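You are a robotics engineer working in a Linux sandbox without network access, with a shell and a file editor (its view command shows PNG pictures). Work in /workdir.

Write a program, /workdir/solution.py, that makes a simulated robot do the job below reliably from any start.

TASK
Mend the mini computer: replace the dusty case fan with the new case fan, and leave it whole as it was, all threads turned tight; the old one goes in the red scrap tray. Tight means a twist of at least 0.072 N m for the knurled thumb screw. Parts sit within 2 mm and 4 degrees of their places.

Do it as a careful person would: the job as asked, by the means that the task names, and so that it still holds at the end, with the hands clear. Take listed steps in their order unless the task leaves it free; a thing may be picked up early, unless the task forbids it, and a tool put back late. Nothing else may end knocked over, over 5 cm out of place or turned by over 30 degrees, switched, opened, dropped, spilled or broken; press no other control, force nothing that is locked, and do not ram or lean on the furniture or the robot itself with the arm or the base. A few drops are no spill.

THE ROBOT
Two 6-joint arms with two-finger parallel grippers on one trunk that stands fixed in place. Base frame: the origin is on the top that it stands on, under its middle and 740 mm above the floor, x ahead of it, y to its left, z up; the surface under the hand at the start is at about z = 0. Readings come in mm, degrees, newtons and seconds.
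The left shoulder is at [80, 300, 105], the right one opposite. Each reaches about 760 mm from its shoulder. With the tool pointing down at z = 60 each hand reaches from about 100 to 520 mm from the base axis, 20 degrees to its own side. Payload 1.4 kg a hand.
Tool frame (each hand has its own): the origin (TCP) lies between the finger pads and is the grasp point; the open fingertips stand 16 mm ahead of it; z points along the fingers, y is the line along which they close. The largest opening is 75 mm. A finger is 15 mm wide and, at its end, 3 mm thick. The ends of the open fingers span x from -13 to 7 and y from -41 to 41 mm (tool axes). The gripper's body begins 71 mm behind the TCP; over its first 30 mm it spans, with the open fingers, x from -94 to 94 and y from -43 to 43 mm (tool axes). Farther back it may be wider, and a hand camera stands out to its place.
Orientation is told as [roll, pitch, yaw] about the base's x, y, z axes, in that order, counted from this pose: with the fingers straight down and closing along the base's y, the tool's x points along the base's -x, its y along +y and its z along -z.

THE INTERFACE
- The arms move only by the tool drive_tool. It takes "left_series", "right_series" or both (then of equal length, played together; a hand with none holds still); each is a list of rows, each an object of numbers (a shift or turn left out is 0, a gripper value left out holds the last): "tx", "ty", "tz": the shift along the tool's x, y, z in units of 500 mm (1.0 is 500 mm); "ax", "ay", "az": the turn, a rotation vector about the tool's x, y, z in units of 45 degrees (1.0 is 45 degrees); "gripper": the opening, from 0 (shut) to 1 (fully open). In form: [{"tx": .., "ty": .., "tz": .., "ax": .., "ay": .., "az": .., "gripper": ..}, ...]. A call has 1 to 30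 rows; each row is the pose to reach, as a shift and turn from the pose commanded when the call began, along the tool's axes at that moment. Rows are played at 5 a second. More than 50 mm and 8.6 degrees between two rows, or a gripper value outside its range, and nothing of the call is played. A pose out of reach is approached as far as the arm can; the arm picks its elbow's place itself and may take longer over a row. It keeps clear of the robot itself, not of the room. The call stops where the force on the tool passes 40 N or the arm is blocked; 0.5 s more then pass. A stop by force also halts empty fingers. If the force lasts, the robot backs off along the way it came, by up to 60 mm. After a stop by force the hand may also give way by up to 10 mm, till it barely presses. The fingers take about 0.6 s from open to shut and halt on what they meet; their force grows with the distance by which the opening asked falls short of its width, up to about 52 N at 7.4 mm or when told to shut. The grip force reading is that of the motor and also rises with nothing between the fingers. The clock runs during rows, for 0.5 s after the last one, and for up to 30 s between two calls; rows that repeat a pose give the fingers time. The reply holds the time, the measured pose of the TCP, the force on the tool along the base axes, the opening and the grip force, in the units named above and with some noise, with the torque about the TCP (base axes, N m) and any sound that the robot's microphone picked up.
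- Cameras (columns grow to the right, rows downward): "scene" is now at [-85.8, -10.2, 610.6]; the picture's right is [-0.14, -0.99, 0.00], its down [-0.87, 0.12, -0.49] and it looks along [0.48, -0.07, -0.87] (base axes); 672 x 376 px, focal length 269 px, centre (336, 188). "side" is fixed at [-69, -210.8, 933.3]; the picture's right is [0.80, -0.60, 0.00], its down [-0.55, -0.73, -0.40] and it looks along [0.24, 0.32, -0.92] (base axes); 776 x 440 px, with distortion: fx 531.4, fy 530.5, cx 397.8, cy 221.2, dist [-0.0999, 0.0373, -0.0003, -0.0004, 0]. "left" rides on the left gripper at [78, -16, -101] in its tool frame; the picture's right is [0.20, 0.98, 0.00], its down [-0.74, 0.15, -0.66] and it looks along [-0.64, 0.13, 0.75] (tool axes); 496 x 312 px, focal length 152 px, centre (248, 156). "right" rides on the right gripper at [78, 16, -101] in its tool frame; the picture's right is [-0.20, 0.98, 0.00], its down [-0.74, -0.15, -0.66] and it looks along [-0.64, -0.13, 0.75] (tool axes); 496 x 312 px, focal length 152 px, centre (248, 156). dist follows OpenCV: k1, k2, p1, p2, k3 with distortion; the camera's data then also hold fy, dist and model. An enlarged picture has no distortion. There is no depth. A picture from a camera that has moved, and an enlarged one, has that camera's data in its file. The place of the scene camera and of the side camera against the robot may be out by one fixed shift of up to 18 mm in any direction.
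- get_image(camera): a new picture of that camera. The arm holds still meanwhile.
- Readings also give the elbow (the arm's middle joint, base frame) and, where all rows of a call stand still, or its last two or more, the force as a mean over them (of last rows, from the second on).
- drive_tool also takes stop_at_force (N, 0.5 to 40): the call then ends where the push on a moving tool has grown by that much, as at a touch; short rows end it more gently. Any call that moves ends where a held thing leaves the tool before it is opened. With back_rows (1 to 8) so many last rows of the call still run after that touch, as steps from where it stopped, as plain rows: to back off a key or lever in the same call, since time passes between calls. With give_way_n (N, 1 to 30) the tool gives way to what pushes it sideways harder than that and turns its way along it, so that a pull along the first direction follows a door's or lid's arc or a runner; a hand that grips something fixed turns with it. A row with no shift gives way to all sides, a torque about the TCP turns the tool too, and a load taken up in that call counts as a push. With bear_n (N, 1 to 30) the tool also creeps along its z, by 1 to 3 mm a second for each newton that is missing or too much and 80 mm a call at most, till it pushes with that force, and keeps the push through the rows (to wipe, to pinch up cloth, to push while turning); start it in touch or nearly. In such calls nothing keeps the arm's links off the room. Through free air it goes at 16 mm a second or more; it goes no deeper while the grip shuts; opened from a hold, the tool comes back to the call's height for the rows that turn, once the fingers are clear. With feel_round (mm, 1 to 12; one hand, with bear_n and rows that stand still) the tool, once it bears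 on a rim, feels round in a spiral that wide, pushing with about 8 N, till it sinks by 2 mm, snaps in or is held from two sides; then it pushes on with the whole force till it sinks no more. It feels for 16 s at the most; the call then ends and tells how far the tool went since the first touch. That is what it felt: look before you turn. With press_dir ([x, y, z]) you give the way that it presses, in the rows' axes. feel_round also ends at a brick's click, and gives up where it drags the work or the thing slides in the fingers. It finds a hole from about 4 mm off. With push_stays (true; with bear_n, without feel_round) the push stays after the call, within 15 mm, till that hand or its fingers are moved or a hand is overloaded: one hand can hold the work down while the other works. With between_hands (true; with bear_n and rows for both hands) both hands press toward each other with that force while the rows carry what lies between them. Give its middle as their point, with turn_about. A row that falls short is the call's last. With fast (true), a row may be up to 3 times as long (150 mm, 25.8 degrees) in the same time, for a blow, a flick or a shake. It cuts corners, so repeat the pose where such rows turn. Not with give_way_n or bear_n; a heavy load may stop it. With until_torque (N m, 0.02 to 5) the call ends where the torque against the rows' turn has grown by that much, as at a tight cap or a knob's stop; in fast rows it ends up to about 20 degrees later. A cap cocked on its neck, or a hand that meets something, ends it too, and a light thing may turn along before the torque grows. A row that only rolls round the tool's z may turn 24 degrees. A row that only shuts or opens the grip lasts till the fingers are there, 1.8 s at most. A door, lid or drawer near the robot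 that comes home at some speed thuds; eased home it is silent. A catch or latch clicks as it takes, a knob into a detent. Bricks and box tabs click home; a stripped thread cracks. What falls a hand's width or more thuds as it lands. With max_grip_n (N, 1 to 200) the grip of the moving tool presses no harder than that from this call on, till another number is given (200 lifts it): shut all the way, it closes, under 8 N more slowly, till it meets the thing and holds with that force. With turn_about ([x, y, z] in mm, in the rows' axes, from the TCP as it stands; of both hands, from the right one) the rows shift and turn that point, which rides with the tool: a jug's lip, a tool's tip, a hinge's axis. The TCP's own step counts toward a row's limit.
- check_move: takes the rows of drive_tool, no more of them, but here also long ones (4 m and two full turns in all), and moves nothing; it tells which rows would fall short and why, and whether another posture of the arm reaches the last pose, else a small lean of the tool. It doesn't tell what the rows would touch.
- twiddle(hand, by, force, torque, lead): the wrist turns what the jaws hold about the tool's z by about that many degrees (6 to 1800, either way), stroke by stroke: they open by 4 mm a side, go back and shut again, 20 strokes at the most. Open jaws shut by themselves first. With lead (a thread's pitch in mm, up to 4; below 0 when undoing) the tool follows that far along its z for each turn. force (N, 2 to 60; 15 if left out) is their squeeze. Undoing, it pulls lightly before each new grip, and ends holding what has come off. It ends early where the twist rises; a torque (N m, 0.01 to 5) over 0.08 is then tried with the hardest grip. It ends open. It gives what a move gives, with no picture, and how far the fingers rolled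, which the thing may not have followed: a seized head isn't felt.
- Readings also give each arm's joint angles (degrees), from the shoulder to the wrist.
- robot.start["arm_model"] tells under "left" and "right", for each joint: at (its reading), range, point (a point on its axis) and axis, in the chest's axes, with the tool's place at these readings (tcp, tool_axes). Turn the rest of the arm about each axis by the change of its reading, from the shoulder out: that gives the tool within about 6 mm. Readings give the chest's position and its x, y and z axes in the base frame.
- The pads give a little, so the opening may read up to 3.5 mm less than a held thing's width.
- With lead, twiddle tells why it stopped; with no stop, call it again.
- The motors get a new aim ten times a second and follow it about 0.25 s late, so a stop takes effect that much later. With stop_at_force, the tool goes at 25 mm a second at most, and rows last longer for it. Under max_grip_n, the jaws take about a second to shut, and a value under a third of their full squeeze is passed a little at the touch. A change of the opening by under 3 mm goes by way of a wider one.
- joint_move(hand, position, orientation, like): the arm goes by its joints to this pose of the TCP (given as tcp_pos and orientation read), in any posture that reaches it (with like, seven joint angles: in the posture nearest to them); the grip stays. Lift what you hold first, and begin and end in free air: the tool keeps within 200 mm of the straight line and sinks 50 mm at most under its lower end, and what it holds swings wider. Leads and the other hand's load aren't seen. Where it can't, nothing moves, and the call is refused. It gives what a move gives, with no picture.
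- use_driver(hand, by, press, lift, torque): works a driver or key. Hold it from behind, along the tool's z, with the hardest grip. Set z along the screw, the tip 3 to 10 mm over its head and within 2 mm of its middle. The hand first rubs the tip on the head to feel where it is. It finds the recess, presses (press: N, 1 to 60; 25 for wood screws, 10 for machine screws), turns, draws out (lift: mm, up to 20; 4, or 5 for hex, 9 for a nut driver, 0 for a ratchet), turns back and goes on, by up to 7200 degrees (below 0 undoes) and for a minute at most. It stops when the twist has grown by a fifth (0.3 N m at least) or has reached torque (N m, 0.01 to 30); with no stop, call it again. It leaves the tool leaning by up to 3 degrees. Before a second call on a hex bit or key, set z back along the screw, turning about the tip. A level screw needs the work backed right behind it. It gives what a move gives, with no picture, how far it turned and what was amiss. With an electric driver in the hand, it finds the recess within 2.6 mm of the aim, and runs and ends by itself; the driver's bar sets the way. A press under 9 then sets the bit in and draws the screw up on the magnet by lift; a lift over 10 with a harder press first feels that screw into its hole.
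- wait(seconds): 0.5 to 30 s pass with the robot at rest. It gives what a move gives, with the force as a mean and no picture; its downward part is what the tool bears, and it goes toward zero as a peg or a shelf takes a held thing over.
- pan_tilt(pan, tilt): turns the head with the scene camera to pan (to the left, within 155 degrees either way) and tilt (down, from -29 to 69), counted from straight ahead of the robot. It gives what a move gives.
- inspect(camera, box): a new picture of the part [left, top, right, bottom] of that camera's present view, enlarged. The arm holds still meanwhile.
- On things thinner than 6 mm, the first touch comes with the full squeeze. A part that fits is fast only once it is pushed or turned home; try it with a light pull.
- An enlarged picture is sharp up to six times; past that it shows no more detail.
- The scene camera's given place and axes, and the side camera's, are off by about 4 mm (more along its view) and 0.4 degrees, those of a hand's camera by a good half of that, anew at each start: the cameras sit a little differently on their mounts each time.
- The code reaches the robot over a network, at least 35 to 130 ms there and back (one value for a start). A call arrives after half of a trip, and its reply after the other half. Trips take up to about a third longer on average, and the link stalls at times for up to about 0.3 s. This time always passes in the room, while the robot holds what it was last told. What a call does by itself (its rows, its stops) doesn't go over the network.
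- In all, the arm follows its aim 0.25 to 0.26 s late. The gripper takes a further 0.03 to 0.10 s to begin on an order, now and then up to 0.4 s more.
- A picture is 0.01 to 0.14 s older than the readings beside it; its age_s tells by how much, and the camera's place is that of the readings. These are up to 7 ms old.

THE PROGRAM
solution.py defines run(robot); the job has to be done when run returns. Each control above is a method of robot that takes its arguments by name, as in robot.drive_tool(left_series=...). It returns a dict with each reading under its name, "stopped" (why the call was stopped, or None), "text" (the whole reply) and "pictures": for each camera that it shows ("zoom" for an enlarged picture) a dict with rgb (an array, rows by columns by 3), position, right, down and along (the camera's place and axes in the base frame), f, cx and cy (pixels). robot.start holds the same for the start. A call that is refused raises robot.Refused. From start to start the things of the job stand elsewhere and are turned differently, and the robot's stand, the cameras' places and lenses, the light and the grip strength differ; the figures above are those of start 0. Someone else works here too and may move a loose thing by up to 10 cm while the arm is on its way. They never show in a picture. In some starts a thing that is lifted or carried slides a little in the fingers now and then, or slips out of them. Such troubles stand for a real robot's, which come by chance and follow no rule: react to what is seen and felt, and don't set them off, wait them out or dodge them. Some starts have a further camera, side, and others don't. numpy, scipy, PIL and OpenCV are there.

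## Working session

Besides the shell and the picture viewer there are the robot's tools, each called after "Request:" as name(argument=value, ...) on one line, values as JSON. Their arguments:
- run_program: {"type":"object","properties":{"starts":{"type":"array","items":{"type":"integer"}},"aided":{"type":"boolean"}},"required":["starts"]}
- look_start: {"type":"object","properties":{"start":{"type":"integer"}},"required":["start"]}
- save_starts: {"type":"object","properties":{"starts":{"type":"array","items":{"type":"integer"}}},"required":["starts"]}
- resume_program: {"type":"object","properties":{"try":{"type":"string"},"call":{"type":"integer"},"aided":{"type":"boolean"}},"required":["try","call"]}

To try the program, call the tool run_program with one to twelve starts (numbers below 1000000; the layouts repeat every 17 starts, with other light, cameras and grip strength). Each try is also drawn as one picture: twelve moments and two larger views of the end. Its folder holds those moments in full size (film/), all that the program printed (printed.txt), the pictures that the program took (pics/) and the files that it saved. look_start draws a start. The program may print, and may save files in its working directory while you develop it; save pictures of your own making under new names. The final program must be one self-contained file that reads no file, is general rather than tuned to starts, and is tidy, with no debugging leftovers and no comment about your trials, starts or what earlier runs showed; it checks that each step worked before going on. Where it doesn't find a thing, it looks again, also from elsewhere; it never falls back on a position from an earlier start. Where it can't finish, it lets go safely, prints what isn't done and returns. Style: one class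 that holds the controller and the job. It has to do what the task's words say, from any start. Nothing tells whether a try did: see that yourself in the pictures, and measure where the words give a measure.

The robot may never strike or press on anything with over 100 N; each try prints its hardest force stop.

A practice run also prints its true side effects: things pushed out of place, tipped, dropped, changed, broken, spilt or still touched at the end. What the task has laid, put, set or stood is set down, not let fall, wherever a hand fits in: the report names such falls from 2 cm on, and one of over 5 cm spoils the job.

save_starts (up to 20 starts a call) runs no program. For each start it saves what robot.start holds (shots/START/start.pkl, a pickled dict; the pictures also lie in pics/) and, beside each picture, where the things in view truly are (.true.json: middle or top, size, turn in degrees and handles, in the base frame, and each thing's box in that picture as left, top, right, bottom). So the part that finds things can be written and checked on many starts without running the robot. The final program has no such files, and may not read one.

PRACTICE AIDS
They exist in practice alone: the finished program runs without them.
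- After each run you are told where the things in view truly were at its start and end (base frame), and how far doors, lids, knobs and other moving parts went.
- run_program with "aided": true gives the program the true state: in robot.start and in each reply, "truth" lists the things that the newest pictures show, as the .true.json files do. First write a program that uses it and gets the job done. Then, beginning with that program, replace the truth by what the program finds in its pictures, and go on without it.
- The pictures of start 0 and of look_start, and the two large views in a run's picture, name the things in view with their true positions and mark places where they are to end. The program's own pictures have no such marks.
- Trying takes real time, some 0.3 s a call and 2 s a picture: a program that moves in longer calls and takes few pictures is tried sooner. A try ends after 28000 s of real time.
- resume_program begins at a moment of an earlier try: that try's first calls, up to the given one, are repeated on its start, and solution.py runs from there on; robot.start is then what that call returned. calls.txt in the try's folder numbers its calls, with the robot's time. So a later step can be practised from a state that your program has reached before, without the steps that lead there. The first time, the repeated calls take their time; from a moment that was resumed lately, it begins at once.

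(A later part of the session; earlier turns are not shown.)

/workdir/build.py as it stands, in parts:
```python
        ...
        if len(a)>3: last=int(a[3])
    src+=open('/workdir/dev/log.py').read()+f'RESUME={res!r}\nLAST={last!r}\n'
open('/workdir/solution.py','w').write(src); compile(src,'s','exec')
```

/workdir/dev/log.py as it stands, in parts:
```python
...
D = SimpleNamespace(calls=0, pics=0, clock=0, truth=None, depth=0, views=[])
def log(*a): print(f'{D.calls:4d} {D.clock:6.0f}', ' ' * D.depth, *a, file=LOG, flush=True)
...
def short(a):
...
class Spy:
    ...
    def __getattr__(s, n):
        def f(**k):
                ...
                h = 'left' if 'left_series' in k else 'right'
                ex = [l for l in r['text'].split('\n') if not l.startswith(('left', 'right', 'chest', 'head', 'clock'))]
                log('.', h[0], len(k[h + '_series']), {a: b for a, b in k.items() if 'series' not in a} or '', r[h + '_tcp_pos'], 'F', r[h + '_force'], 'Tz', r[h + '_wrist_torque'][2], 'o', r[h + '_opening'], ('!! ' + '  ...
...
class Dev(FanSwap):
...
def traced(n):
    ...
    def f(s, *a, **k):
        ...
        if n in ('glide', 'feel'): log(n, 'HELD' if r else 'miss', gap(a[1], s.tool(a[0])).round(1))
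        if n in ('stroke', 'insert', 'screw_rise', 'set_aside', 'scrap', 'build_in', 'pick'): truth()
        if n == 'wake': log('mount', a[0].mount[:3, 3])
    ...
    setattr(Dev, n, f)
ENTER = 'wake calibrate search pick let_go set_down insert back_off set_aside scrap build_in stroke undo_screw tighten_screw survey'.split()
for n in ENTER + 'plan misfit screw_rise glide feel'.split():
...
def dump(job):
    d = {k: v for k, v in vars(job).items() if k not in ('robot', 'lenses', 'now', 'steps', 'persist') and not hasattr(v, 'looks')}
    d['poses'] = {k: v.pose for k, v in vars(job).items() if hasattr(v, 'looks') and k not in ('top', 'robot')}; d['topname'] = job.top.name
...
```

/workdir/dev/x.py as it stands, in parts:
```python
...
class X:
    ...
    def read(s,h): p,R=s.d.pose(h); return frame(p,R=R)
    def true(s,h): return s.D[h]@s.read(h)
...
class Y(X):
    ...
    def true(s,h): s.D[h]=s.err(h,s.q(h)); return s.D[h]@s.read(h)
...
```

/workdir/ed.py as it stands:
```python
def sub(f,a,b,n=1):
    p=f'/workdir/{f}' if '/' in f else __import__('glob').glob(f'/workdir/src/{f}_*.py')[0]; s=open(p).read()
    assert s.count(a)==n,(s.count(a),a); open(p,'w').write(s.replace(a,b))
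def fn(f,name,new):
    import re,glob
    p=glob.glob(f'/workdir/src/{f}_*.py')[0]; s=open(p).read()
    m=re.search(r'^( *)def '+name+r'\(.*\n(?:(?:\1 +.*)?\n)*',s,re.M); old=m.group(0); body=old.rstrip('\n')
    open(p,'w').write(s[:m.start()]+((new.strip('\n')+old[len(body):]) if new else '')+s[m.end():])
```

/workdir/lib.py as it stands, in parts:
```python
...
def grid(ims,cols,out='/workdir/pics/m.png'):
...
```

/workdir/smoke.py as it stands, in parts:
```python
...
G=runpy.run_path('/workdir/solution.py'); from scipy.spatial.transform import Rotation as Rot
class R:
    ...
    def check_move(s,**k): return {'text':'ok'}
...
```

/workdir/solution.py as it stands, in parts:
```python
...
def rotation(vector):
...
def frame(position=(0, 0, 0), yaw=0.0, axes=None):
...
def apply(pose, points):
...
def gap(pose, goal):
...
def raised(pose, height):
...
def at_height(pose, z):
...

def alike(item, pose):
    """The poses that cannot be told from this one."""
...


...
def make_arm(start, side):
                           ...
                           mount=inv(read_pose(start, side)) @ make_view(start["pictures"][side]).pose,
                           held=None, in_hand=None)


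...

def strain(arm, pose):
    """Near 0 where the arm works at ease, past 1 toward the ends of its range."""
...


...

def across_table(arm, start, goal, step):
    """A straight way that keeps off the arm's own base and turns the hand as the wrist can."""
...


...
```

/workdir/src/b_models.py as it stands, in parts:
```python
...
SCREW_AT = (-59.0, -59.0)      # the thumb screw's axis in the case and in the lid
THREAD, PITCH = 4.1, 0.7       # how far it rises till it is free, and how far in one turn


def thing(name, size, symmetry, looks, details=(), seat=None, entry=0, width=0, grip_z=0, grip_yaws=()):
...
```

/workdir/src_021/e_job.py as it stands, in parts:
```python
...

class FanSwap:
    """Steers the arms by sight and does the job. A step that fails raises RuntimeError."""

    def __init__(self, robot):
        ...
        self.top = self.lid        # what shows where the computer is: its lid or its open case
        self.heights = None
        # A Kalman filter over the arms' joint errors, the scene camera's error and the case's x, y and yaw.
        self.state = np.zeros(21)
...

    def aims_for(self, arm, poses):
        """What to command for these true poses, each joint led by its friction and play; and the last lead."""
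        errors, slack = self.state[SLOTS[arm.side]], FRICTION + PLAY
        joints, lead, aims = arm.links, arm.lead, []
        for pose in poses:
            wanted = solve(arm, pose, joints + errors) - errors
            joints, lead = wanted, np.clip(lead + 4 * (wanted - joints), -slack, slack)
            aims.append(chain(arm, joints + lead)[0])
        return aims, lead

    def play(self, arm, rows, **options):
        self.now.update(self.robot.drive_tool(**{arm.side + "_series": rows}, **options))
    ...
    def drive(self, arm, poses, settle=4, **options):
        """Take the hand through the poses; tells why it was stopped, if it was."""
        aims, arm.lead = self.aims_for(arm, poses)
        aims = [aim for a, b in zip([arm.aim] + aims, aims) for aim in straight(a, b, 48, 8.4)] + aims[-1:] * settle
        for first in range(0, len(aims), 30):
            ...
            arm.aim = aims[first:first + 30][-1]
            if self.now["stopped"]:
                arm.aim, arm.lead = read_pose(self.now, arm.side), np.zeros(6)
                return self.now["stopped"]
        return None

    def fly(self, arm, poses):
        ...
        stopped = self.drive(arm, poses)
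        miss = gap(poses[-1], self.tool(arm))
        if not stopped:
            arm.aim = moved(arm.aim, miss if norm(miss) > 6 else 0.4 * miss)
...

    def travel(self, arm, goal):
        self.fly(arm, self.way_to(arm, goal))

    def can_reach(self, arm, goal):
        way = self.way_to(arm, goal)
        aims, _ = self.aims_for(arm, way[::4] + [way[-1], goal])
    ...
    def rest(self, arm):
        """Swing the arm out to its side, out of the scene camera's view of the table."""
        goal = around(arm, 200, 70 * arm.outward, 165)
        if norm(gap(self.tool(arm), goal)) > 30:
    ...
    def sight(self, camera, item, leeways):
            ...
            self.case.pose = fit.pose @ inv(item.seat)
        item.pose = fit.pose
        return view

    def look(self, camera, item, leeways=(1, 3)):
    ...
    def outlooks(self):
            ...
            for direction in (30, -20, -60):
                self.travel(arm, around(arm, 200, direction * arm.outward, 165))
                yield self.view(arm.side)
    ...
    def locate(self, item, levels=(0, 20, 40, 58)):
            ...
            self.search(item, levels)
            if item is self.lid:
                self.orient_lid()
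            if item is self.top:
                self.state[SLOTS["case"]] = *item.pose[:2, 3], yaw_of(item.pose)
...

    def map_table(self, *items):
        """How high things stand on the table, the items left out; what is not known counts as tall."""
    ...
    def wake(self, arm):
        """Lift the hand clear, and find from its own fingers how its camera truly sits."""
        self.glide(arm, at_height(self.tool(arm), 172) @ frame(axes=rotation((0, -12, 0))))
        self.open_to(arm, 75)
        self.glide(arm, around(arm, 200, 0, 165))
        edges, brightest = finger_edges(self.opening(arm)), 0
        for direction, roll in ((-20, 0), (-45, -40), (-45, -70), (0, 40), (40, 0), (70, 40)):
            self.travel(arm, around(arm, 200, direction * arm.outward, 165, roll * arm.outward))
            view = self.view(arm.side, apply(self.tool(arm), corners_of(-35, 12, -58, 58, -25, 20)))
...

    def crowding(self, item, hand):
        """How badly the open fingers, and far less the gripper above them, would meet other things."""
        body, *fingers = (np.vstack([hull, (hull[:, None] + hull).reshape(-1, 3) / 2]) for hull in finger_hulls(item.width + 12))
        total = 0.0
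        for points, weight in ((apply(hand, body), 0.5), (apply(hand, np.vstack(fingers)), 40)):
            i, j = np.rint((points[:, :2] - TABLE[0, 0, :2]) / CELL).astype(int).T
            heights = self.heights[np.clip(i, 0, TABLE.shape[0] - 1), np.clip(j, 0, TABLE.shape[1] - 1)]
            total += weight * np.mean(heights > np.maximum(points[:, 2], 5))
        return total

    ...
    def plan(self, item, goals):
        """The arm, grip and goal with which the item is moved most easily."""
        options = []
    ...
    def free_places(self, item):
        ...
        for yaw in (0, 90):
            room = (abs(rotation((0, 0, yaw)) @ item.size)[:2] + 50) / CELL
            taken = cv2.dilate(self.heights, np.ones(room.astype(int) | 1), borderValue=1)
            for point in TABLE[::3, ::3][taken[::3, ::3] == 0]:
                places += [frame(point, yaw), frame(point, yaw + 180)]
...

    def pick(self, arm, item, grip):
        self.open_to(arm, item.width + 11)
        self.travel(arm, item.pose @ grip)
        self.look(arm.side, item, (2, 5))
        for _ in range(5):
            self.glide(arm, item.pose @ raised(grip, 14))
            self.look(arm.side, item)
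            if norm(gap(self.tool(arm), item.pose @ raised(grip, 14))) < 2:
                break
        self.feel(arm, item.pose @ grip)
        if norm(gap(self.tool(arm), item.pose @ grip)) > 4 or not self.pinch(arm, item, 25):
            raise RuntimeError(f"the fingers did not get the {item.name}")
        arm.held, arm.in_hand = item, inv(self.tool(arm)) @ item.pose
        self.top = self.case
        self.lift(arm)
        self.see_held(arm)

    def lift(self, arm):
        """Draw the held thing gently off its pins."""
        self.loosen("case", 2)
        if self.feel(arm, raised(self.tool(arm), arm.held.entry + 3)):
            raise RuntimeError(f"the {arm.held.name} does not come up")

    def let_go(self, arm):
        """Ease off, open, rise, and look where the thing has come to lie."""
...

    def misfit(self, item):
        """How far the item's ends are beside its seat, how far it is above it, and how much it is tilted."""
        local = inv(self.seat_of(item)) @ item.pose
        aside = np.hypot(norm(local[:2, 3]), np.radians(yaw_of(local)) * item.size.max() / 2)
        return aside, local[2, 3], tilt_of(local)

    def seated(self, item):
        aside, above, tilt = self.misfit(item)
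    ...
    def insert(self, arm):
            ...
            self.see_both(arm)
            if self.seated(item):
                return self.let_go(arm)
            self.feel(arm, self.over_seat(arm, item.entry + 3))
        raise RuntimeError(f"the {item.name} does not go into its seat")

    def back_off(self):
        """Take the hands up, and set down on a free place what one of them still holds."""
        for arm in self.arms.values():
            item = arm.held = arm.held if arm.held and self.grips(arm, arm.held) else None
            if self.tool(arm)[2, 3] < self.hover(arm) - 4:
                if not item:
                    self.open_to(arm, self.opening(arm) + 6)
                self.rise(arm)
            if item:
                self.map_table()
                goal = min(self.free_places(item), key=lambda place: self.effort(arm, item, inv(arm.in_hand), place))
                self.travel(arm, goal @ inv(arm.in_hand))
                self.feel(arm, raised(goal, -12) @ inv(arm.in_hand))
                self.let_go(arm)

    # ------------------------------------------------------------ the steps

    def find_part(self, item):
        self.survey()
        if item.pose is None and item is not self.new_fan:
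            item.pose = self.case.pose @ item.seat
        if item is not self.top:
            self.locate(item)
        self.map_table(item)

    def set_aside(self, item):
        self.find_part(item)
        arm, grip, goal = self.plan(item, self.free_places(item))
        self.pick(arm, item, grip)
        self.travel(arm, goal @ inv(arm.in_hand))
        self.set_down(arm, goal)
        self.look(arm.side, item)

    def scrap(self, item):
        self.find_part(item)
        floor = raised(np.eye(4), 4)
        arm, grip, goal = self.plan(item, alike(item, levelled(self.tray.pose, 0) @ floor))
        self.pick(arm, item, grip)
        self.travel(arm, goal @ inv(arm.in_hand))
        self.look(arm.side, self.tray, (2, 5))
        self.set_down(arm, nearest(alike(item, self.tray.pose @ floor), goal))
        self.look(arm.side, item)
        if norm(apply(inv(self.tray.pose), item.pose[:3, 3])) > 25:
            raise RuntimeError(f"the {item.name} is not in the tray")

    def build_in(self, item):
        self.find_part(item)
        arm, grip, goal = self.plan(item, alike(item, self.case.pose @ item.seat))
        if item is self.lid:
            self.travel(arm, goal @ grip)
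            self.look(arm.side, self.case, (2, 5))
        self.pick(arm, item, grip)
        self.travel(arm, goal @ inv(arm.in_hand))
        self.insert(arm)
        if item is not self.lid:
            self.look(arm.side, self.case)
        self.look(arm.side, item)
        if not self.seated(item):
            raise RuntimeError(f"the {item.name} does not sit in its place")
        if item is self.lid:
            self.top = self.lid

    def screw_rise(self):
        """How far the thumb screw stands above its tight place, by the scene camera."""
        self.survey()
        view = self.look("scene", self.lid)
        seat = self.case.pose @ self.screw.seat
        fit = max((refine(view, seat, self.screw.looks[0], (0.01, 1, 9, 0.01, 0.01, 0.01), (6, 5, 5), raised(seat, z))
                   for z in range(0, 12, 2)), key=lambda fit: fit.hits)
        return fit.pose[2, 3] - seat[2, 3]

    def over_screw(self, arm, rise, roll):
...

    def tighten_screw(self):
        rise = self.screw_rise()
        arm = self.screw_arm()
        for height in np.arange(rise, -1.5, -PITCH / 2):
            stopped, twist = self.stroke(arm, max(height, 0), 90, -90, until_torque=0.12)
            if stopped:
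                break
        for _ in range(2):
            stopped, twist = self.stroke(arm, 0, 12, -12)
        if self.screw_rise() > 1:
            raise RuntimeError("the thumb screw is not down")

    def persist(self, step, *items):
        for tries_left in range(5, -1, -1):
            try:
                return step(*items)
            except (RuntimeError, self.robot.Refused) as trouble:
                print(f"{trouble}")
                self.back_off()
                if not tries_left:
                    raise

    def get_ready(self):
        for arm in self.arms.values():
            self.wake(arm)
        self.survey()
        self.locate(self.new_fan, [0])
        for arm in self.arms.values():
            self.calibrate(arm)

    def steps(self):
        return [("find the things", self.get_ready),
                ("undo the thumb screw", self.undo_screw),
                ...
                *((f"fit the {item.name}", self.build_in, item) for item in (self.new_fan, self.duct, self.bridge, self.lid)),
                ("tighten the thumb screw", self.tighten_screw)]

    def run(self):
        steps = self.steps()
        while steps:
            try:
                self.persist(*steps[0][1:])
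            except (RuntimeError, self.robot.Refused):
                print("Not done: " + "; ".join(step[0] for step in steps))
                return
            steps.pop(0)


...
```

```bash
cd /workdir && python3 - <<'E'
from ed import *
fn('e','hover',''); fn('e','rise',''); fn('e','effort','')
fn('e','aims_for','''
    def aims_for(self, arm, poses):
        """What to command for these true poses, each joint led by its friction and play; and the last joints and lead."""
        errors, slack = self.state[SLOTS[arm.side]], FRICTION + PLAY
        joints, lead, aims = arm.links, arm.lead, []
        for pose in poses:
            wanted = solve(arm, pose, joints + errors, arm.limits[BEND, 1] - 3 + errors[BEND]) - errors
            joints, lead = wanted, np.clip(lead + 4 * (wanted - joints), -slack, slack)
            aims.append(chain(arm, joints + lead)[0])
        return aims, joints, lead
''')
sub('e','aims, arm.lead = self.aims_for(arm, poses)','aims, arm.due, arm.lead = self.aims_for(arm, poses)')
sub('e','''        miss = gap(poses[-1], self.tool(arm))
        if not stopped:''','''        miss = gap(chain(arm, arm.due)[0], chain(arm, arm.links)[0])
        if not stopped:''')
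fn('e','way_to','''
    def way(self, arm, start, goal, item=None, in_hand=None):
        """The hand's way to the goal or to above it. A carried item keeps low, just clear of what is under it."""
        poses = across_table(arm, start, goal)
        if not item:
            above = at_height(goal, max(goal[2, 3], HOVER))
            return [at_height(pose, max(start[2, 3], above[2, 3])) for pose in poses] + [above]
        lean = inv(poses[-1]) @ at_height(goal, start[2, 3])
        places = [pose @ lean @ in_hand for pose in poses]
        levels = np.array([max(lookup(self.tops, apply(place, footprint(item))).max() + 12, 40) for place in places])
        rows_apart = abs(np.arange(len(places))[:, None] - np.arange(len(places)))
        levels = (levels - 12 * np.maximum(rows_apart - 2, 0)).max(axis=1)
        return [at_height(place, level) @ inv(in_hand) for place, level in zip(places, levels)]
''')
fn('e','travel','''
    def travel(self, arm, goal):
        way = self.way(arm, self.tool(arm), goal, arm.held, arm.in_hand)
        self.fly(arm, filled([self.tool(arm), way[0]] + way, 24, 7.5))
''')
fn('e','can_reach','''
    def can_move(self, arm, poses):
        poses = self.way(arm, self.tool(arm), poses[0])[::8] + poses
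        aims, _, _ = self.aims_for(arm, poses[:29] + poses[-1:])
        return "fall short" not in self.robot.check_move(**{arm.side + "_series": rows_for(arm.aim, aims)})["text"]
''')
sub('e','aims = [aim for a, b in zip([arm.aim] + aims, aims) for aim in straight(a, b, 48, 8.4)] + aims[-1:] * settle','aims = filled([arm.aim] + aims, 48, 8.4) + aims[-1:] * settle')
sub('d','''def across_table(''','''def filled(poses, step, turn):
    """The way through these poses, from the first on, in steps no longer than these."""
    return [pose for start, goal in zip(poses, poses[1:]) for pose in straight(start, goal, step, turn)]


def across_table(''')
sub('d','held=None, in_hand=None)','due=None, held=None, in_hand=None)')
sub('e','goal = around(arm, 200, 70 * arm.outward, 165)','goal = aloft(arm, 80)')
sub('e','around(arm, 200, direction * arm.outward, 165))','aloft(arm, direction))')
sub('e','around(arm, 200, direction * arm.outward, 165, roll * arm.outward))','aloft(arm, direction, roll))')
sub('e','''        self.glide(arm, at_height(self.tool(arm), 172) @ frame(axes=rotation((0, -12, 0))))
        self.open_to(arm, 75)
        self.glide(arm, around(arm, 200, 0, 165))
''','''        self.glide(arm, at_height(self.tool(arm), aloft(arm, 0)[2, 3]))
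        self.open_to(arm, 75)
''')
sub('d','''def strain(''','''def aloft(arm, direction, roll=0.0):
    """A hand pose above all that stands on the table; the angles count toward the arm's own side."""
    return around(arm, 235, direction * arm.outward, 185, roll * arm.outward)


def strain(''')
sub('b','''def alike(''','''def footprint(item, margin=6):
    x, y = item.size[:2] / 2 + margin
    return np.array([(a, b, 0) for a in np.linspace(-x, x, 13) for b in np.linspace(-y, y, 13)])


def alike(''')
sub('e','''class FanSwap:''','''def lookup(heights, points):
    i, j = np.rint((points[:, :2] - TABLE[0, 0, :2]) / CELL).astype(int).T
    return heights[np.clip(i, 0, TABLE.shape[0] - 1), np.clip(j, 0, TABLE.shape[1] - 1)]


def under(item, margin):
    """The squares of the map that a thing covers."""
    return (abs(apply(inv(levelled(item.pose, 0)), TABLE)) < item.size / 2 + margin)[..., :2].all(axis=2)


class FanSwap:''')
fn('e','map_table','''
    def map_table(self, item=None):
        """How high things may stand on the table, the item left out: what shows against the bare mat is free."""
        view = self.view("scene")
        colours = np.log(view.smooth)
        pixels = project(view, TABLE[45:120:5, 60:-60:5])
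        samples = np.array([colours[int(v), int(u)] for u, v in pixels[in_sight(view, pixels)]])
        colours -= samples[(norm(samples[:, None] - samples, axis=2) < 0.05).sum(axis=1).argmax()]
        shade = colours.mean(axis=2)
        bare = (norm(colours - shade[..., None], axis=2) < 0.045) & (abs(shade) < 0.25)
        view.hidden = ~bare & (behind(view, [hull_of(item, item.pose, 6)] if item else []).hidden == 0)
        covered = [~in_sight(view, project(view, TABLE + (0, 0, z))) for z in range(0, 140, 10)]
        heights = 10.0 * np.logical_and.accumulate(covered).sum(axis=0)
        backdrop = np.logical_and.accumulate((covered[0] & ~under(self.case, 10))[::-1])[::-1]
        heights = np.where(backdrop, 1.25 * CELL * backdrop.cumsum(axis=0), heights)    # the leaflet leans back
        for box, floor in ((self.case, 15), (self.tray, 4)):
            heights[under(box, 7)] = box.size[2]
            heights[under(box, -9)] = floor
        self.heights = heights
        self.tops = np.where(under(self.case, 0), self.case.size[2], heights)
''')
fn('e','crowding','''
    def crowding(self, item, hand):
        """How badly the open fingers, and far less the gripper above them, would meet other things."""
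        depths = []
        for hull in finger_hulls(item.width + 12):
            points = apply(hand, np.linspace(hull[:4], hull[4:], 12).reshape(-1, 3))
            depths.append(np.clip(lookup(self.heights, points) - np.maximum(points[:, 2], 5), 0, 20).max())
        return 0.15 * depths[0] + 0.7 * max(depths[1:])
''')
fn('e','plan','''
    def holds(self, item):
        """The ways in which a hand can take the item, with their cost; those already tried cost more."""
        for arm in self.arms.values():
            for grip in item.grips:
                hand = item.pose @ grip
                cost = strain(arm, hand) + self.crowding(item, hand) + tilt_of(grip) / 5
                cost += 3 * sum(arm is one and grip is other for one, other in self.tried)
                if cost < 30 and self.can_move(arm, [raised(hand, -6)]):
                    yield cost, arm, grip

    def plan(self, item, holds, goals):
        """The arm, grip and goal with which the item is moved most easily, or None."""
        options = [(cost + strain(arm, goal @ grip) + norm(gap(item.pose, goal)) / 300, arm, grip, goal)
                   for cost, arm, grip in holds for goal in goals]
        least, best = 30, None
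        for cost, arm, grip, goal in sorted(options, key=lambda option: option[0]):
            if cost < least and cost + self.crowding(item, goal @ grip) < least:
                way = self.way(arm, item.pose @ grip, goal @ grip, item, inv(grip))
                cost += self.crowding(item, goal @ grip) + max(pose[2, 3] - HOVER for pose in way + [at_height(goal, HOVER)]) / 20
                if cost < least and self.can_move(arm, way[::2] + [raised(goal @ grip, -12)]):
                    least, best = cost - 0.1, (arm, grip, goal)
        return best
''')
sub('e','''        self.heights = None
''','''        self.heights = self.tops = None    # maps of the table, with the case hollow and with it full
        self.tried = []            # the holds tried in this step
''')
sub('e','TABLE[::3, ::3][taken[::3, ::3] == 0]','TABLE[::4, ::4][taken[::4, ::4] == 0]')
sub('dev/log.py',"if not l.startswith(('left', 'right', 'chest', 'head', 'clock'))","if not l.startswith(('left_', 'right_', 'left joints', 'right joints', 'chest', 'head', 'clock'))")
E
python3 - <<'E'
import os; os.chdir('/workdir')
import glob
src=''.join(open(f).read() for f in sorted(glob.glob('/workdir/src/[a-z]_*.py')))+open('dev/log.py').read()+'''
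def run(robot):
    job=Dev(Spy(robot)); job.get_ready(); job.map_table(job.lid); open('state1.bin','wb').write(dump(job)); open('views.bin', 'wb').write(zlib.compress(pickle.dumps(D.views)))
    t=time.process_time(); p=job.plan(job.lid,job.holds(job.lid),job.free_places(job.lid)); log(time.process_time()-t)
    job.map_table(job.new_fan); h=list(job.holds(job.new_fan)); log([short(x) for x in h]); job.plan(job.new_fan,h,alike(job.new_fan,job.case.pose@job.new_fan.seat))
    arm=job.arms['right']; job.travel(arm,around(arm,200,0,60)); job.glide(arm,around(arm,200,0,50))
    job.drive(arm,straight(job.tool(arm),around(arm,90,0,50),10)); log(job.now['text'],job.now['stopped'])
    job.play(arm,[{}]*3)
'''
open('solution.py','w').write(src)
E
```

```text
(no output)
```

Request:
run_program(starts=[14], aided=true)

```text
start 14: the program ran to its end; ended at 166 s after 94 calls; force stops 0; side effects: none; picture: runs/023_start14/film.png
truly, at the start (base frame, mm): new case fan middle [143.0, 201.0, 5.0], turned 112.0 degrees; mini computer lid middle [215.0, -20.0, 63.0], turned -90.0 degrees; knurled thumb screw middle [156.0, -79.0, 63.0], turned -90.0 degrees; scrap top [190.0, -220.0, 4.0], turned -90.0 degrees; green cross screwdriver middle [331.0, 335.0, 70.0], turned -90.0 degrees; screwdriver foot middle [330.0, 335.0, 20.0], turned -90.0 degrees; red scrap tray middle [190.0, -220.0, 15.0], turned -90.0 degrees; netbook blower middle [238.0, 330.0, 4.0], turned -90.0 degrees; flat netbook battery middle [240.0, 442.0, 17.0], turned 0.0 degrees; leaflet middle [410.0, -73.0, 133.0], turned -89.0 degrees; screw rail middle [150.0, 315.0, 9.0], turned -90.0 degrees; mini computer middle [215.0, -20.0, 29.0], turned -90.0 degrees;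 leaflet middle [489.0, 650.0, 133.0], turned -90.0 degrees; blue netbook middle [235.0, 650.0, 13.0], turned -90.0 degrees; nickel contact plate middle [117.0, -640.0, 15.0], turned -90.0 degrees; black pack lid middle [295.0, -710.0, 14.0], turned -90.0 degrees
truly, at the end (base frame, mm): new case fan middle [143.0, 201.0, 5.0], turned 112.0 degrees; mini computer lid middle [215.0, -20.0, 63.0], turned -90.0 degrees; knurled thumb screw middle [156.0, -79.0, 63.0], turned -90.0 degrees; scrap top [190.0, -220.0, 4.0], turned -90.0 degrees; red scrap tray middle [190.0, -220.0, 15.0], turned -90.0 degrees; flat netbook battery middle [240.0, 442.0, 17.0], turned 0.0 degrees; blue netbook middle [235.0, 650.0, 13.0], turned -90.0 degrees; screw rail middle [150.0, 315.0, 9.0], turned -90.0 degrees; mini computer middle [215.0, -20.0, 29.0], turned -90.0 degrees; netbook blower middle [238.0, 330.0, 4.0], turned -90.0 degrees; leaflet middle [410.0, -73.0, 133.0], turned -89.0 degrees; green cross screwdriver middle [331.0, 335.0, 70.0], turned -90.0 degrees; screwdriver foot middle [330.0, 335.0, 20.0], turned -90.0 degrees; nickel contact plate middle [117.0, -640.0, 15.0], turned -90.0 degrees; nickel contact plate middle [117.0, -680.0, 15.0], turned -90.0 degrees; green guard board middle [172.0, -700.0, 15.0], turned -90.0 degrees
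```

```bash
cd /workdir && W=330 V=1 ./L 023_start14 | grep -v " fit \| learn \| check " | awk '$1>40 || /!!/ || $1 !~ /^[0-9]+$/' | grep -v "^left_\|^right_\|^chest\|^head" | tail -22; cat > mp.py <<'E'
from lib import *
d=pickle.loads(zlib.decompress(open(f'runs/{sys.argv[1]}/state{sys.argv[2]}.bin','rb').read()))
H=d['heights']; im=cv2.applyColorMap(np.clip(H*1.6,0,255).astype(np.uint8)[::-1,::-1],cv2.COLORMAP_JET); im[H[::-1,::-1]==0]=255; im=cv2.resize(im,None,fx=3,fy=3,interpolation=cv2.INTER_NEAREST)
for x in range(0,600,100):
    for y in range(-600,700,100): cv2.circle(im,(int((680-y)*.75),int((600-x)*.75)),2 if x or y else 5,(0,0,0),-1)
v=cv2.imread(f'runs/{sys.argv[1]}/v{int(sys.argv[3]) if len(sys.argv)>3 else d["calls"]:04d}.png')
grid([im,cv2.resize(v,None,fx=1.4,fy=1.4)],2)
E
python3 mp.py 023_start14 1
```

```text
 42 133 . r 30 [180.1,-37.4,116.2] F [1.9,4.7,1.0] Tz -0.05 o 75.1 
 43 134 . r 2 [180.0,-37.5,116.2] F [2.2,4.1,0.2] Tz -0.07 o 75.1 
 45 140 . r 21 [164.0,-126.5,154.5] F [1.3,3.5,2.6] Tz 0.03 o 75.1 
 47 147 . r 30 [125.4,-508.2,188.0] F [-0.1,4.3,-3.4] Tz -0.01 o 75.1 
 48 149 . r 7 [88.8,-521.8,188.4] F [-0.4,4.3,-4.1] Tz -0.04 o 75.1 
 74 149 plan -> [right,(0.0,0.0,28.0 y-0.0 t0.0),(376.0,-440.0,0.0 y-0.0 t0.0)]
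 74 149 1.1197424539999972
 89 149 ['[10.17,left,(0.0,0.0,19.5 y-0.0 t0.0)]','[27.80,left,(4.4,-0.0,18.7 y180.0 t20.0)]','[14.07,left,(4.4,0.0,18.7 y-0.0 t20.0)]','[4.50,left,(-0.0,-4.4,18.7 y-90.0 t20.0)]','[27.29,right,(0.0,0.0,19.5 y-0.0 t0.0)]']
 90 149 plan -> [left,(-0.0,-4.4,18.7 y-90.0 t20.0),(195.7,-5.0,19.4 y91.9 t0.3)]
 91 160 . r 29 [250.7,-307.8,109.6] F [0.0,-0.9,2.5] Tz 0.02 o 75.1 
 92 163 . r 9 [250.3,-311.1,54.3] F [-0.6,0.0,2.1] Tz 0.03 o 75.1 
 92 163 glide miss [-1.4 -1.2 -0.2 -0.6 0.2 -0.2]
 93 164 . r 15 [207.4,-309.1,55.0] F [3.9,0.4,0.7] Tz -0.03 o 75.1 !! right hand out of reach,approached as far as the arm can: row 5 (row 5: the arm would meet the robot's body; short by 8.0 mm and 0.0 degrees)
 93 164 clock: 164.3
right hand out of reach,approached as far as the arm can: row 5 (row 5: the arm would meet the robot's body; short by 8.0 mm and 0.0 degrees)
right joints allow a turn about the tool's z of: [120.0,0.0]
 94 166 . r 3 [207.3,-309.1,55.0] F [3.4,0.2,0.0] Tz -0.02 o 75.1 
```

View /workdir/pics/m.png

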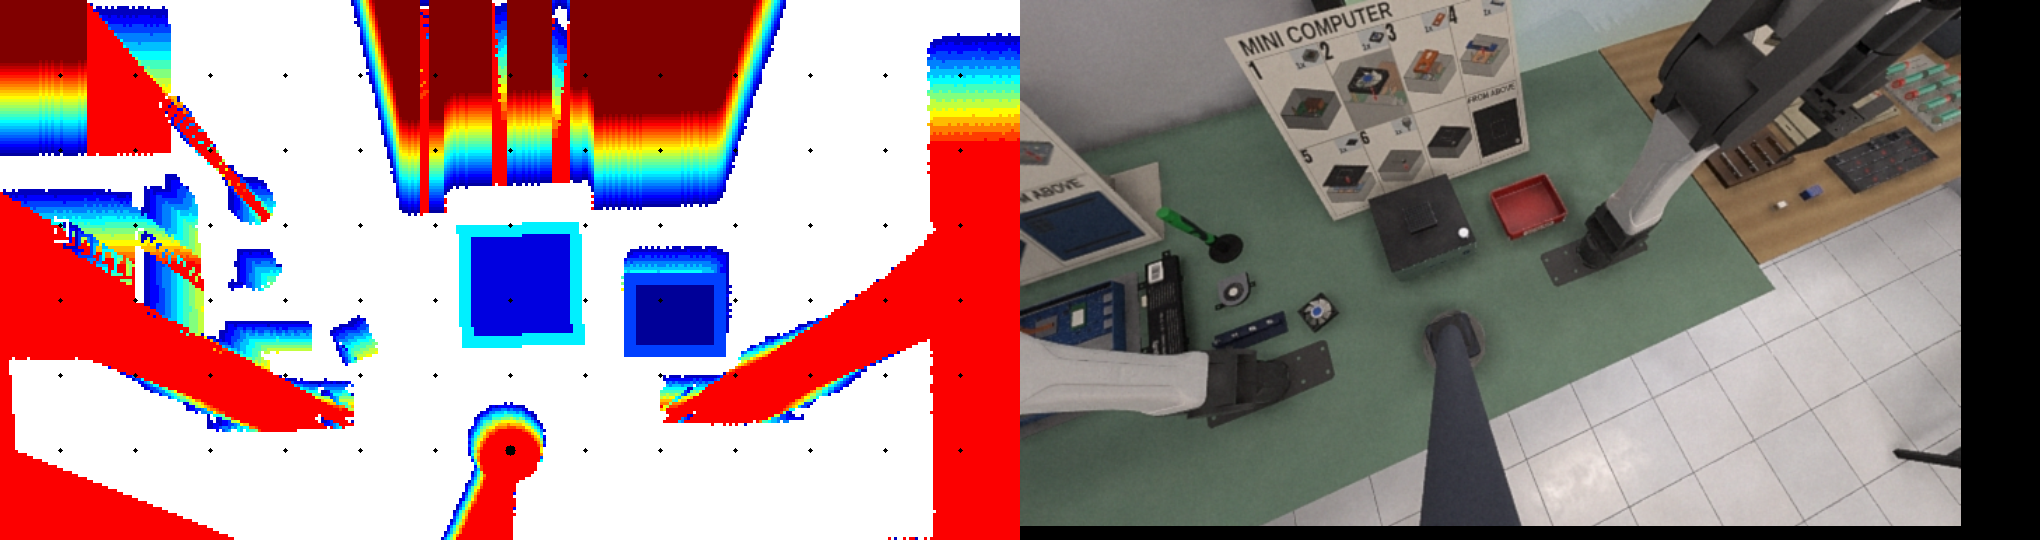

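```bash
cd /workdir && python3 - <<'E'
from ed import *
sub('e','''            if self.now["stopped"]:
                arm.aim, arm.lead = read_pose(self.now, arm.side), np.zeros(6)
                return self.now["stopped"]
''','''            if self.now["stopped"] or "out of reach" in self.now["text"]:
                arm.aim, arm.lead = read_pose(self.now, arm.side), np.zeros(6)
                return self.now["stopped"] or "out of reach"
''')
sub('dev/log.py',"'left joints', 'right joints',","'left joints allow', 'right joints allow',")
sub('e','''        view.hidden = ~bare & (behind(view, [hull_of(item, item.pose, 6)] if item else []).hidden == 0)
''','''        if item:
            bare |= behind(view, [hull_of(item, item.pose, 6)]).hidden > behind(view, [hull_of(self.case, self.case.pose)]).hidden
        view.hidden = cv2.morphologyEx(np.uint8(~bare), cv2.MORPH_CLOSE, np.ones((3, 3)))
''')
sub('e','''        self.heights = heights
''','''        heights[under(self.duct, -8, self.case.pose @ self.duct.seat)] = 27    # the heat sink
        self.heights = heights
''')
fn('e','under','''
def under(item, margin, pose=None):
    """The squares of the map that a thing covers."""
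    local = apply(inv(levelled(item.pose if pose is None else pose, 0)), TABLE)
    return (abs(local) < item.size / 2 + margin)[..., :2].all(axis=2)
''')
sub('e',"room = (abs(rotation((0, 0, yaw)) @ item.size)[:2] + 50) / CELL","room = (abs(rotation((0, 0, yaw)) @ item.size)[:2] + (36 if item is self.lid else 50)) / CELL")
# search with orientation in the same view
sub('e','''                        item.pose = fit.pose
                        return self.clear_view()
''','''                        item.pose = self.oriented(near, fit.pose) if item is self.lid else fit.pose
                        return self.clear_view()
''')
sub('e','''            if item is self.lid:
                self.orient_lid()
''','')
fn('e','orient_lid','''
    def oriented(self, view, lid_pose):
        """The lid's outline is square: the thumb screw tells which corner is which."""
        turned = [lid_pose @ frame(yaw=yaw) for yaw in (0, 90, 180, 270)]
        heads = [apply(pose @ inv(self.lid.seat) @ self.screw.seat, footprint(self.screw, 0) + (0, 0, 26)) for pose in turned]
        pixels = project(view, heads).astype(np.float32)
        return turned[cv2.remap(view.smooth, pixels, None, cv2.INTER_LINEAR).min(axis=2).mean(axis=1).argmax()]
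''')
fn('e','pick','''
    def pick(self, arm, item, grip):
        """Line the hand up by sight, grip the thing and draw it gently off its pins."""
        self.tried.append((arm, grip))
        self.open_to(arm, item.width + 11)
        self.travel(arm, item.pose @ grip)
        self.look(arm.side, item, (2, 5))
        for _ in range(5):
            self.glide(arm, item.pose @ raised(grip, 14))
            self.look(arm.side, item)
            if norm(gap(self.tool(arm), item.pose @ raised(grip, 14)) * (1, 1, 1, 0.5, 0.5, 1)) < 2:
                break
        self.feel(arm, item.pose @ grip)
        if norm(gap(self.tool(arm), item.pose @ grip)) > 4 or not self.pinch(arm, item, 25):
            raise RuntimeError(f"the fingers did not get the {item.name}")
        arm.held, arm.in_hand, taken_at = item, inv(self.tool(arm)) @ item.pose, self.tool(arm)
        self.loosen("case", 2)
        if self.feel(arm, raised(taken_at, item.entry + 3)):
            self.feel(arm, taken_at)
            self.let_go(arm)
            raise RuntimeError(f"the {item.name} does not come up")
        self.top = self.case
        self.see_held(arm)
''')
fn('e','lift','')
fn('e','misfit','''
    def misfit(self, item):
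        """How far the item's corners are beside its seat, and how far above or below it."""
        corners = footprint(item, 0)
        offsets = apply(inv(self.seat_of(item)) @ item.pose, corners) - corners
        return norm(offsets[:, :2], axis=1).max(), abs(offsets[:, 2]).max()
''')
fn('e','seated','''
    def seated(self, item, high=3.2):
        aside, above = self.misfit(item)
        return aside < 2.5 and above < high
''')
sub('e','''            if self.seated(item):
                return self.let_go(arm)
''','''            if self.seated(item, 2 + item.entry / 5):
                return self.let_go(arm)
''')
fn('e','back_off','''
    def back_off(self):
        """Set down on a free place what a hand still holds, and take the hands up."""
        for arm in self.arms.values():
            item = arm.held = arm.held if arm.held and self.grips(arm, arm.held) else None
            if item:
                self.travel(arm, self.tool(arm))
                item.pose = self.tool(arm) @ arm.in_hand
                self.map_table()
                _, grip, goal = self.plan(item, [(0, arm, inv(arm.in_hand))], self.free_places(item))
                self.travel(arm, goal @ grip)
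                self.set_down(arm, goal)
            elif self.tool(arm)[2, 3] < HOVER - 4:
                self.open_to(arm, self.opening(arm) + 6)
                self.glide(arm, at_height(self.tool(arm), HOVER))
''')
E
grep -n "def oriented" -A8 src/e_job.py | head -12
```

```text
237:    def oriented(self, view, lid_pose):
238-        """The lid's outline is square: the thumb screw tells which corner is which."""
239-        turned = [lid_pose @ frame(yaw=yaw) for yaw in (0, 90, 180, 270)]
240-        heads = [apply(pose @ inv(self.lid.seat) @ self.screw.seat, footprint(self.screw, 0) + (0, 0, 26)) for pose in turned]
241-        pixels = project(view, heads).astype(np.float32)
242-        return turned[cv2.remap(view.smooth, pixels, None, cv2.INTER_LINEAR).min(axis=2).mean(axis=1).argmax()]
243-
244-    def clear_view(self):
245-        for arm in self.arms.values():
```

```bash
cd /workdir && python3 - <<'E'
from ed import *
sub('e','footprint(self.screw, 0) + (0, 0, 26))','footprint(self.screw, 0) + (0, 0, 14))')
sub('e','.min(axis=2).mean(axis=1).argmax()]','.std(axis=(1, 2)).argmax()]')
sub('e','''        """The arm, grip and goal with which the item is moved most easily, or None."""''','''        """The arm, grip and goal with which the item is moved most easily."""''')
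sub('e','''                    least, best = cost - 0.1, (arm, grip, goal)
        return best
''','''                    least, best = cost - 0.1, (arm, grip, goal)
        if not best:
            raise RuntimeError(f"no hand can take the {item.name} to its place")
        return best
''')
fn('e','survey','''
    def covered(self):
        return norm(gap(self.case.pose, self.lid.pose)[:2]) < 140

    def survey(self):
        self.clear_view()
        self.locate(self.lid, (52, 0, 26))
        if not self.covered():
            self.locate(self.case, [0])
        self.locate(self.tray, [0])
''')
fn('e','set_down','''
    def lower(self, arm, goal):
        """Lower the held thing, level, till it rests on what is below, and let it go."""
        self.feel(arm, raised(goal, -12) @ inv(arm.in_hand))
        if (self.tool(arm) @ arm.in_hand)[2, 3] > goal[2, 3] + 9:
            raise RuntimeError(f"something is in the way under the {arm.held.name}")
        self.let_go(arm)

    def set_down(self, arm, goal):
        item = arm.held
        self.glide(arm, raised(goal, 30) @ inv(arm.in_hand))
        self.see_held(arm)
        self.lower(arm, goal)
        self.look(arm.side, item)
''')
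sub('e','''                self.travel(arm, goal @ grip)
                self.set_down(arm, goal)
''','''                self.travel(arm, goal @ grip)
                self.lower(arm, goal)
''')
fn('e','find_part','''
    def find_part(self, item):
        self.survey()
        if item.pose is None:
            item.pose = self.case.pose @ item.seat
        if item is not self.lid:
            self.locate(item)
        self.map_table(item)

    def move(self, item, places):
        arm, grip, goal = self.plan(item, self.holds(item), places)
        self.pick(arm, item, grip)
        self.travel(arm, goal @ inv(arm.in_hand))
        self.set_down(arm, goal)
''')
fn('e','set_aside','''
    def set_aside(self, item):
        self.find_part(item)
        self.move(item, self.free_places(item))

    def in_tray(self, item):
        return norm(apply(inv(self.tray.pose), item.pose[:3, 3])) < 35 and tilt_of(item.pose) < 8
''')
fn('e','scrap','''
    def scrap(self, item):
        self.find_part(item)
        floor = frame((0, 0, 4))
        arm, grip, goal = self.plan(item, self.holds(item), alike(item, levelled(self.tray.pose, 0) @ floor))
        self.pick(arm, item, grip)
        self.travel(arm, goal @ inv(arm.in_hand))
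        self.look(arm.side, self.tray, (2, 5))
        self.set_down(arm, nearest(alike(item, self.tray.pose @ floor), goal))
        if not self.in_tray(item):
            raise RuntimeError(f"the {item.name} is not in the tray")

    def nearer_places(self, item):
        """Free places from which the item has less far to go and to turn into its seat."""
        seat = self.seat_of(item)
        rest = abs(gap(item.pose, seat)).sum() - 40
        return [place for place in self.free_places(item) if abs(gap(place, seat)).sum() < rest]
''')
fn('e','build_in','''
    def build_in(self, item):
        self.find_part(item)
        if not self.seated(item):
            if item is self.lid and self.covered():
                self.move(item, self.free_places(item))
                self.find_part(item)
            try:
                arm, grip, goal = self.plan(item, self.holds(item), alike(item, self.case.pose @ item.seat))
            except RuntimeError:
                self.move(item, self.nearer_places(item) or self.free_places(item))
                raise
            if item is self.lid:    # once held, it will hide the case from the hand's camera
                self.travel(arm, goal @ grip)
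                self.look(arm.side, self.case, (2, 5))
            self.pick(arm, item, grip)
            self.travel(arm, goal @ inv(arm.in_hand))
            self.insert(arm)
            if item is not self.lid:
                self.look(arm.side, self.case)
            self.look(arm.side, item)
            if not self.seated(item):
                raise RuntimeError(f"the {item.name} does not sit in its place")
        if item is self.lid:
            self.top = self.lid
''')
fn('e','tighten_screw','''
    def tighten_screw(self):
        """Run the screw down, turn on till the fingers slip, and weigh that twist against the empty hand's."""
        rise = self.screw_rise()
        arm = self.screw_arm()
        for height in np.arange(rise, -1.5, -PITCH / 2):
            stopped, _ = self.stroke(arm, max(height, 0), 90, -90, until_torque=0.12)
            if stopped:
                break
        for _ in range(2):
            _, twist = self.stroke(arm, 0, 12, -12)
        self.drive(arm, [self.over_screw(arm, 0, roll) for roll in (-18, -24, -30, -36)], 0)
        twist -= self.now[arm.side + "_wrist_torque"][2]
        print(f"The thumb screw bears {twist:.2f} N m.")
        if twist < TIGHT:
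            raise RuntimeError("the thumb screw is not tight yet")
        if self.screw_rise() > 1.6:
            self.undo_screw()
            raise RuntimeError("the thumb screw jammed before it was down")

    def finish(self):
        self.survey()
        self.locate(self.old_fan)
        if not self.in_tray(self.old_fan):
            self.scrap(self.old_fan)
            self.clear_view()
''')
sub('b','''THREAD, PITCH = 4.1, 0.7       # how far it rises till it is free, and how far in one turn
''','''THREAD, PITCH = 4.1, 0.7       # how far it rises till it is free, and how far in one turn
TIGHT = 0.1                    # N m: the 0.072 that is asked, and a margin for the reading's noise
''')
fn('e','persist','''
    def persist(self, step, *items):
        """Try a step till it has worked, each time with empty hands; tells whether it did."""
        self.tried = []
        for _ in range(8):
            try:
                self.back_off()
                step(*items)
                return True
            except (RuntimeError, self.robot.Refused) as trouble:
                print(f"Trouble: {trouble}.")
        return False

    def give_up(self):
        """Where no free place was to be had, put what is held on whatever lies under it."""
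        for arm in self.arms.values():
            if arm.held:
                self.feel(arm, at_height(self.tool(arm), 10))
                self.let_go(arm)
''')
sub('e','''                ("tighten the thumb screw", self.tighten_screw)]''','''                ("tighten the thumb screw", self.tighten_screw),
                ("look the work over", self.finish)]''')
sub('e','''        while steps:
            try:
                self.persist(*steps[0][1:])
            except (RuntimeError, self.robot.Refused):
                print("Not done: " + "; ".join(step[0] for step in steps))
                return
            steps.pop(0)
''','''        while steps and self.persist(*steps[0][1:]):
            steps.pop(0)
        if steps and not self.persist(self.clear_view):
            self.give_up()
        print("Not done: " + "; ".join(step[0] for step in steps) + "." if steps else "Done.")
''')
sub('dev/log.py',"set_down insert","set_down lower insert")
sub('dev/log.py',"if k not in ('robot', 'lenses', 'now', 'steps', 'persist')","if k not in ('robot', 'lenses', 'now', 'steps', 'persist', 'tried', 'tops')")
sub('dev/log.py',"'wake calibrate search pick let_go set_down lower insert back_off","'wake calibrate search pick let_go set_down lower insert")
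E
python3 build.py dev; cat smoke.py
```

```text
import pickle,runpy,os,numpy as np,cv2
os.makedirs('/tmp/smoke',exist_ok=True); os.chdir('/tmp/smoke')
G=runpy.run_path('/workdir/solution.py'); from scipy.spatial.transform import Rotation as Rot
class R:
    class Refused(Exception): pass
    def __init__(s): s.start=pickle.load(open('/workdir/shots/3/start.pkl','rb')); s.st=dict(s.start); s.arms={h:G['make_arm'](s.start,h) for h in('left','right')}
    def drive_tool(s,**k):
        h='left' if 'left_series' in k else 'right'; a=s.arms[h]; base=a.aim; assert len(k[h+'_series'])<=30
        for w in k[h+'_series']:
            T=base@G['frame']([500*w.get(x,0) for x in('tx','ty','tz')],axes=G['rotation']([45*w.get(x,0) for x in('ax','ay','az')])); g=G['gap'](a.aim,T)
            assert np.linalg.norm(g[:3])<50 and np.linalg.norm(g[3:])<8.6,g
            a.aim=T; a.links=G['solve'](a,T,a.links)
        s.st[h+'_tcp_pos']=T[:3,3].round(1).tolist(); s.st[h+'_orientation']=Rot.from_matrix((T@G['DOWN'])[:3,:3]).as_euler('xyz',degrees=True).tolist(); s.st[h+'_joint angles']=np.insert(a.links,2,0).tolist(); return dict(s.st)
    def check_move(s,**k): return {'text':'ok'}
    def inspect(s,camera,box):
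        p=dict(s.start['pictures'][camera]); H,W=p['rgb'].shape[:2]; k=W/(box[2]-box[0])
        p.update(rgb=cv2.warpAffine(p['rgb'],np.array([[k,0,-k*box[0]+(k-1)/2],[0,k,-k*box[1]+(k-1)/2]]),(W,H)),f=p['f']*k,cx=(p['cx']-box[0])*k,cy=(p['cy']-box[1])*k); return {'pictures':{'zoom':p}}
import signal; signal.alarm(60); G["run"](R())
```

```bash
cd /workdir && python3 - <<'E'
from ed import *
sub('e','''                item.pose = self.tool(arm) @ arm.in_hand
                self.map_table()
''','''                item.pose, tops = self.tool(arm) @ arm.in_hand, self.tops
                self.map_table()
                self.tops = tops    # in the new map the arm itself counts as an obstacle
''')
s=open('smoke.py').read().split('import signal')[0].replace("shots/3/","shots/'+__import__('sys').argv[1]+'/").replace("G=runpy.run_path('/workdir/solution.py');","G={}; exec(compile(open('/workdir/solution.py').read(),'/workdir/solution.py','exec'),G);")+'''
from types import SimpleNamespace as NS
Dev=G['Dev']; Dev.wake=lambda s,a: s.rest(a); Dev.grips=lambda s,a,i: True
cal=Dev.calibrate
def c(s,a):
    G['find']=lambda v,it,g,*a: NS(pose=g,share=1,hits=100,doubt=np.eye(6)*.01); cal(s,a)
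Dev.calibrate=c; rises=iter([0,5,5,5,0,0]); sr=Dev.screw_rise; Dev.screw_rise=lambda s:(sr(s),next(rises))[1]; G['TIGHT']=-1
import signal; signal.alarm(400); G["run"](R())
'''
open('smoke.py','w').write(s)
E
python3 build.py dev; time python3 smoke.py 3; grep "plan\|STEP\|RAISED" /tmp/smoke/log.txt | cut -c1-150
```

```text
   0      0  STEP 0 find the thingsbash:  5016 Alarm clock                python3 smoke.py 3

real	6m41.388s
user	6m31.970s
sys	0m0.235s
```

```bash
cd /workdir && python3 - <<'E'
s=open('smoke.py').read()
a=s.index('cal=Dev.calibrate'); b=s.index('rises=iter')
s=s[:a]+'''G['find']=lambda v,it,g,*a: NS(pose=g,share=1,hits=100,doubt=np.eye(6)*.01)
import json,glob,sys
T={t['name']:t for f in glob.glob(f'/workdir/shots/{sys.argv[1]}/**/*.true.json',recursive=True) for t in (lambda j: j if isinstance(j,list) else j['things'])(json.load(open(f)))}
def search(s,it,levels):
    t=T[{'lid':'mini computer','scrap tray':'red scrap tray','new fan':'new case fan'}[it.name]]; it.pose=G['frame']((*t['centre'][:2],52*(it.name=='lid')),t['yaw']+90)
Dev.search=search
'''+s[b:].replace('400','200')
open('smoke.py','w').write(s)
E
time python3 smoke.py 3; grep "plan\|STEP\|RAISED" /tmp/smoke/log.txt | cut -c1-150
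```

```text
Trouble: the new fan does not sit in its place.
Trouble: the new fan does not sit in its place.
Trouble: the new fan does not sit in its place.
Trouble: the new fan does not sit in its place.
Trouble: the new fan does not sit in its place.
Trouble: the new fan does not sit in its place.
Trouble: the new fan does not sit in its place.
Trouble: the new fan does not sit in its place.
Not done: fit the new fan; fit the air duct; fit the drive bridge; fit the lid; tighten the thumb screw; look the work over.
   0      0  STEP 0 find the things
  29      0  STEP 1 undo the thumb screw
 161      0  STEP 2 take off the lid
 189      0   plan -> [right,(0.0,0.0,28.0 y-0.0 t0.0),(408.0,-344.0,0.0 y-0.0 t0.0)]
 225      0  STEP 3 take off the drive bridge
 248      0   plan -> [left,(0.0,0.0,22.5 y-90.0 t0.0),(136.0,104.0,0.0 y-0.0 t0.0)]
 283      0  STEP 4 take off the air duct
 307      0   plan -> [left,(0.0,0.0,19.5 y-0.0 t0.0),(120.0,104.0,0.0 y-90.0 t0.0)]
 336      0  STEP 5 put the dusty fan in the scrap tray
 370      0   plan -> [right,(0.0,0.0,19.5 y-0.0 t0.0),(240.0,-170.0,4.0 y-0.0 t0.0)]
 408      0  STEP 6 fit the new fan
 437      0   plan -> [left,(0.0,0.0,19.5 y180.0 t0.0),(243.0,42.0,20.0 y180.0 t0.0)]
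 500      0   RAISED build_in RuntimeError('the new fan does not sit in its place')
 534      0   plan -> [right,(0.0,0.0,19.5 y180.0 t0.0),(243.0,42.0,20.0 y180.0 t0.0)]
 602      0   RAISED build_in RuntimeError('the new fan does not sit in its place')
 636      0   plan -> [right,(0.0,0.0,19.5 y-0.0 t0.0),(243.0,42.0,20.0 y-0.0 t0.0)]
 700      0   RAISED build_in RuntimeError('the new fan does not sit in its place')
 734      0   plan -> [left,(0.0,0.0,19.5 y-0.0 t0.0),(243.0,42.0,20.0 y-0.0 t0.0)]
 803      0   RAISED build_in RuntimeError('the new fan does not sit in its place')
 837      0   plan -> [left,(0.0,0.0,19.5 y-0.0 t0.0),(243.0,42.0,20.0 y-0.0 t0.0)]
 899      0   RAISED build_in RuntimeError('the new fan does not sit in its place')
 933      0   plan -> [right,(0.0,0.0,19.5 y-0.0 t0.0),(243.0,42.0,20.0 y-0.0 t0.0)]
1002      0   RAISED build_in RuntimeError('the new fan does not sit in its place')
1037      0   plan -> [left,(-4.4,0.0,18.7 y-0.0 t20.0),(243.0,42.0,20.0 y-0.0 t0.0)]
1106      0   RAISED build_in RuntimeError('the new fan does not sit in its place')
1140      0   plan -> [right,(-4.4,0.0,18.7 y-0.0 t20.0),(243.0,42.0,20.0 y-0.0 t0.0)]
1208      0   RAISED build_in RuntimeError('the new fan does not sit in its place')
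1208      0  STEP 7 fit the air duct
real	0m26.179s
user	0m24.091s
sys	0m0.476s
```

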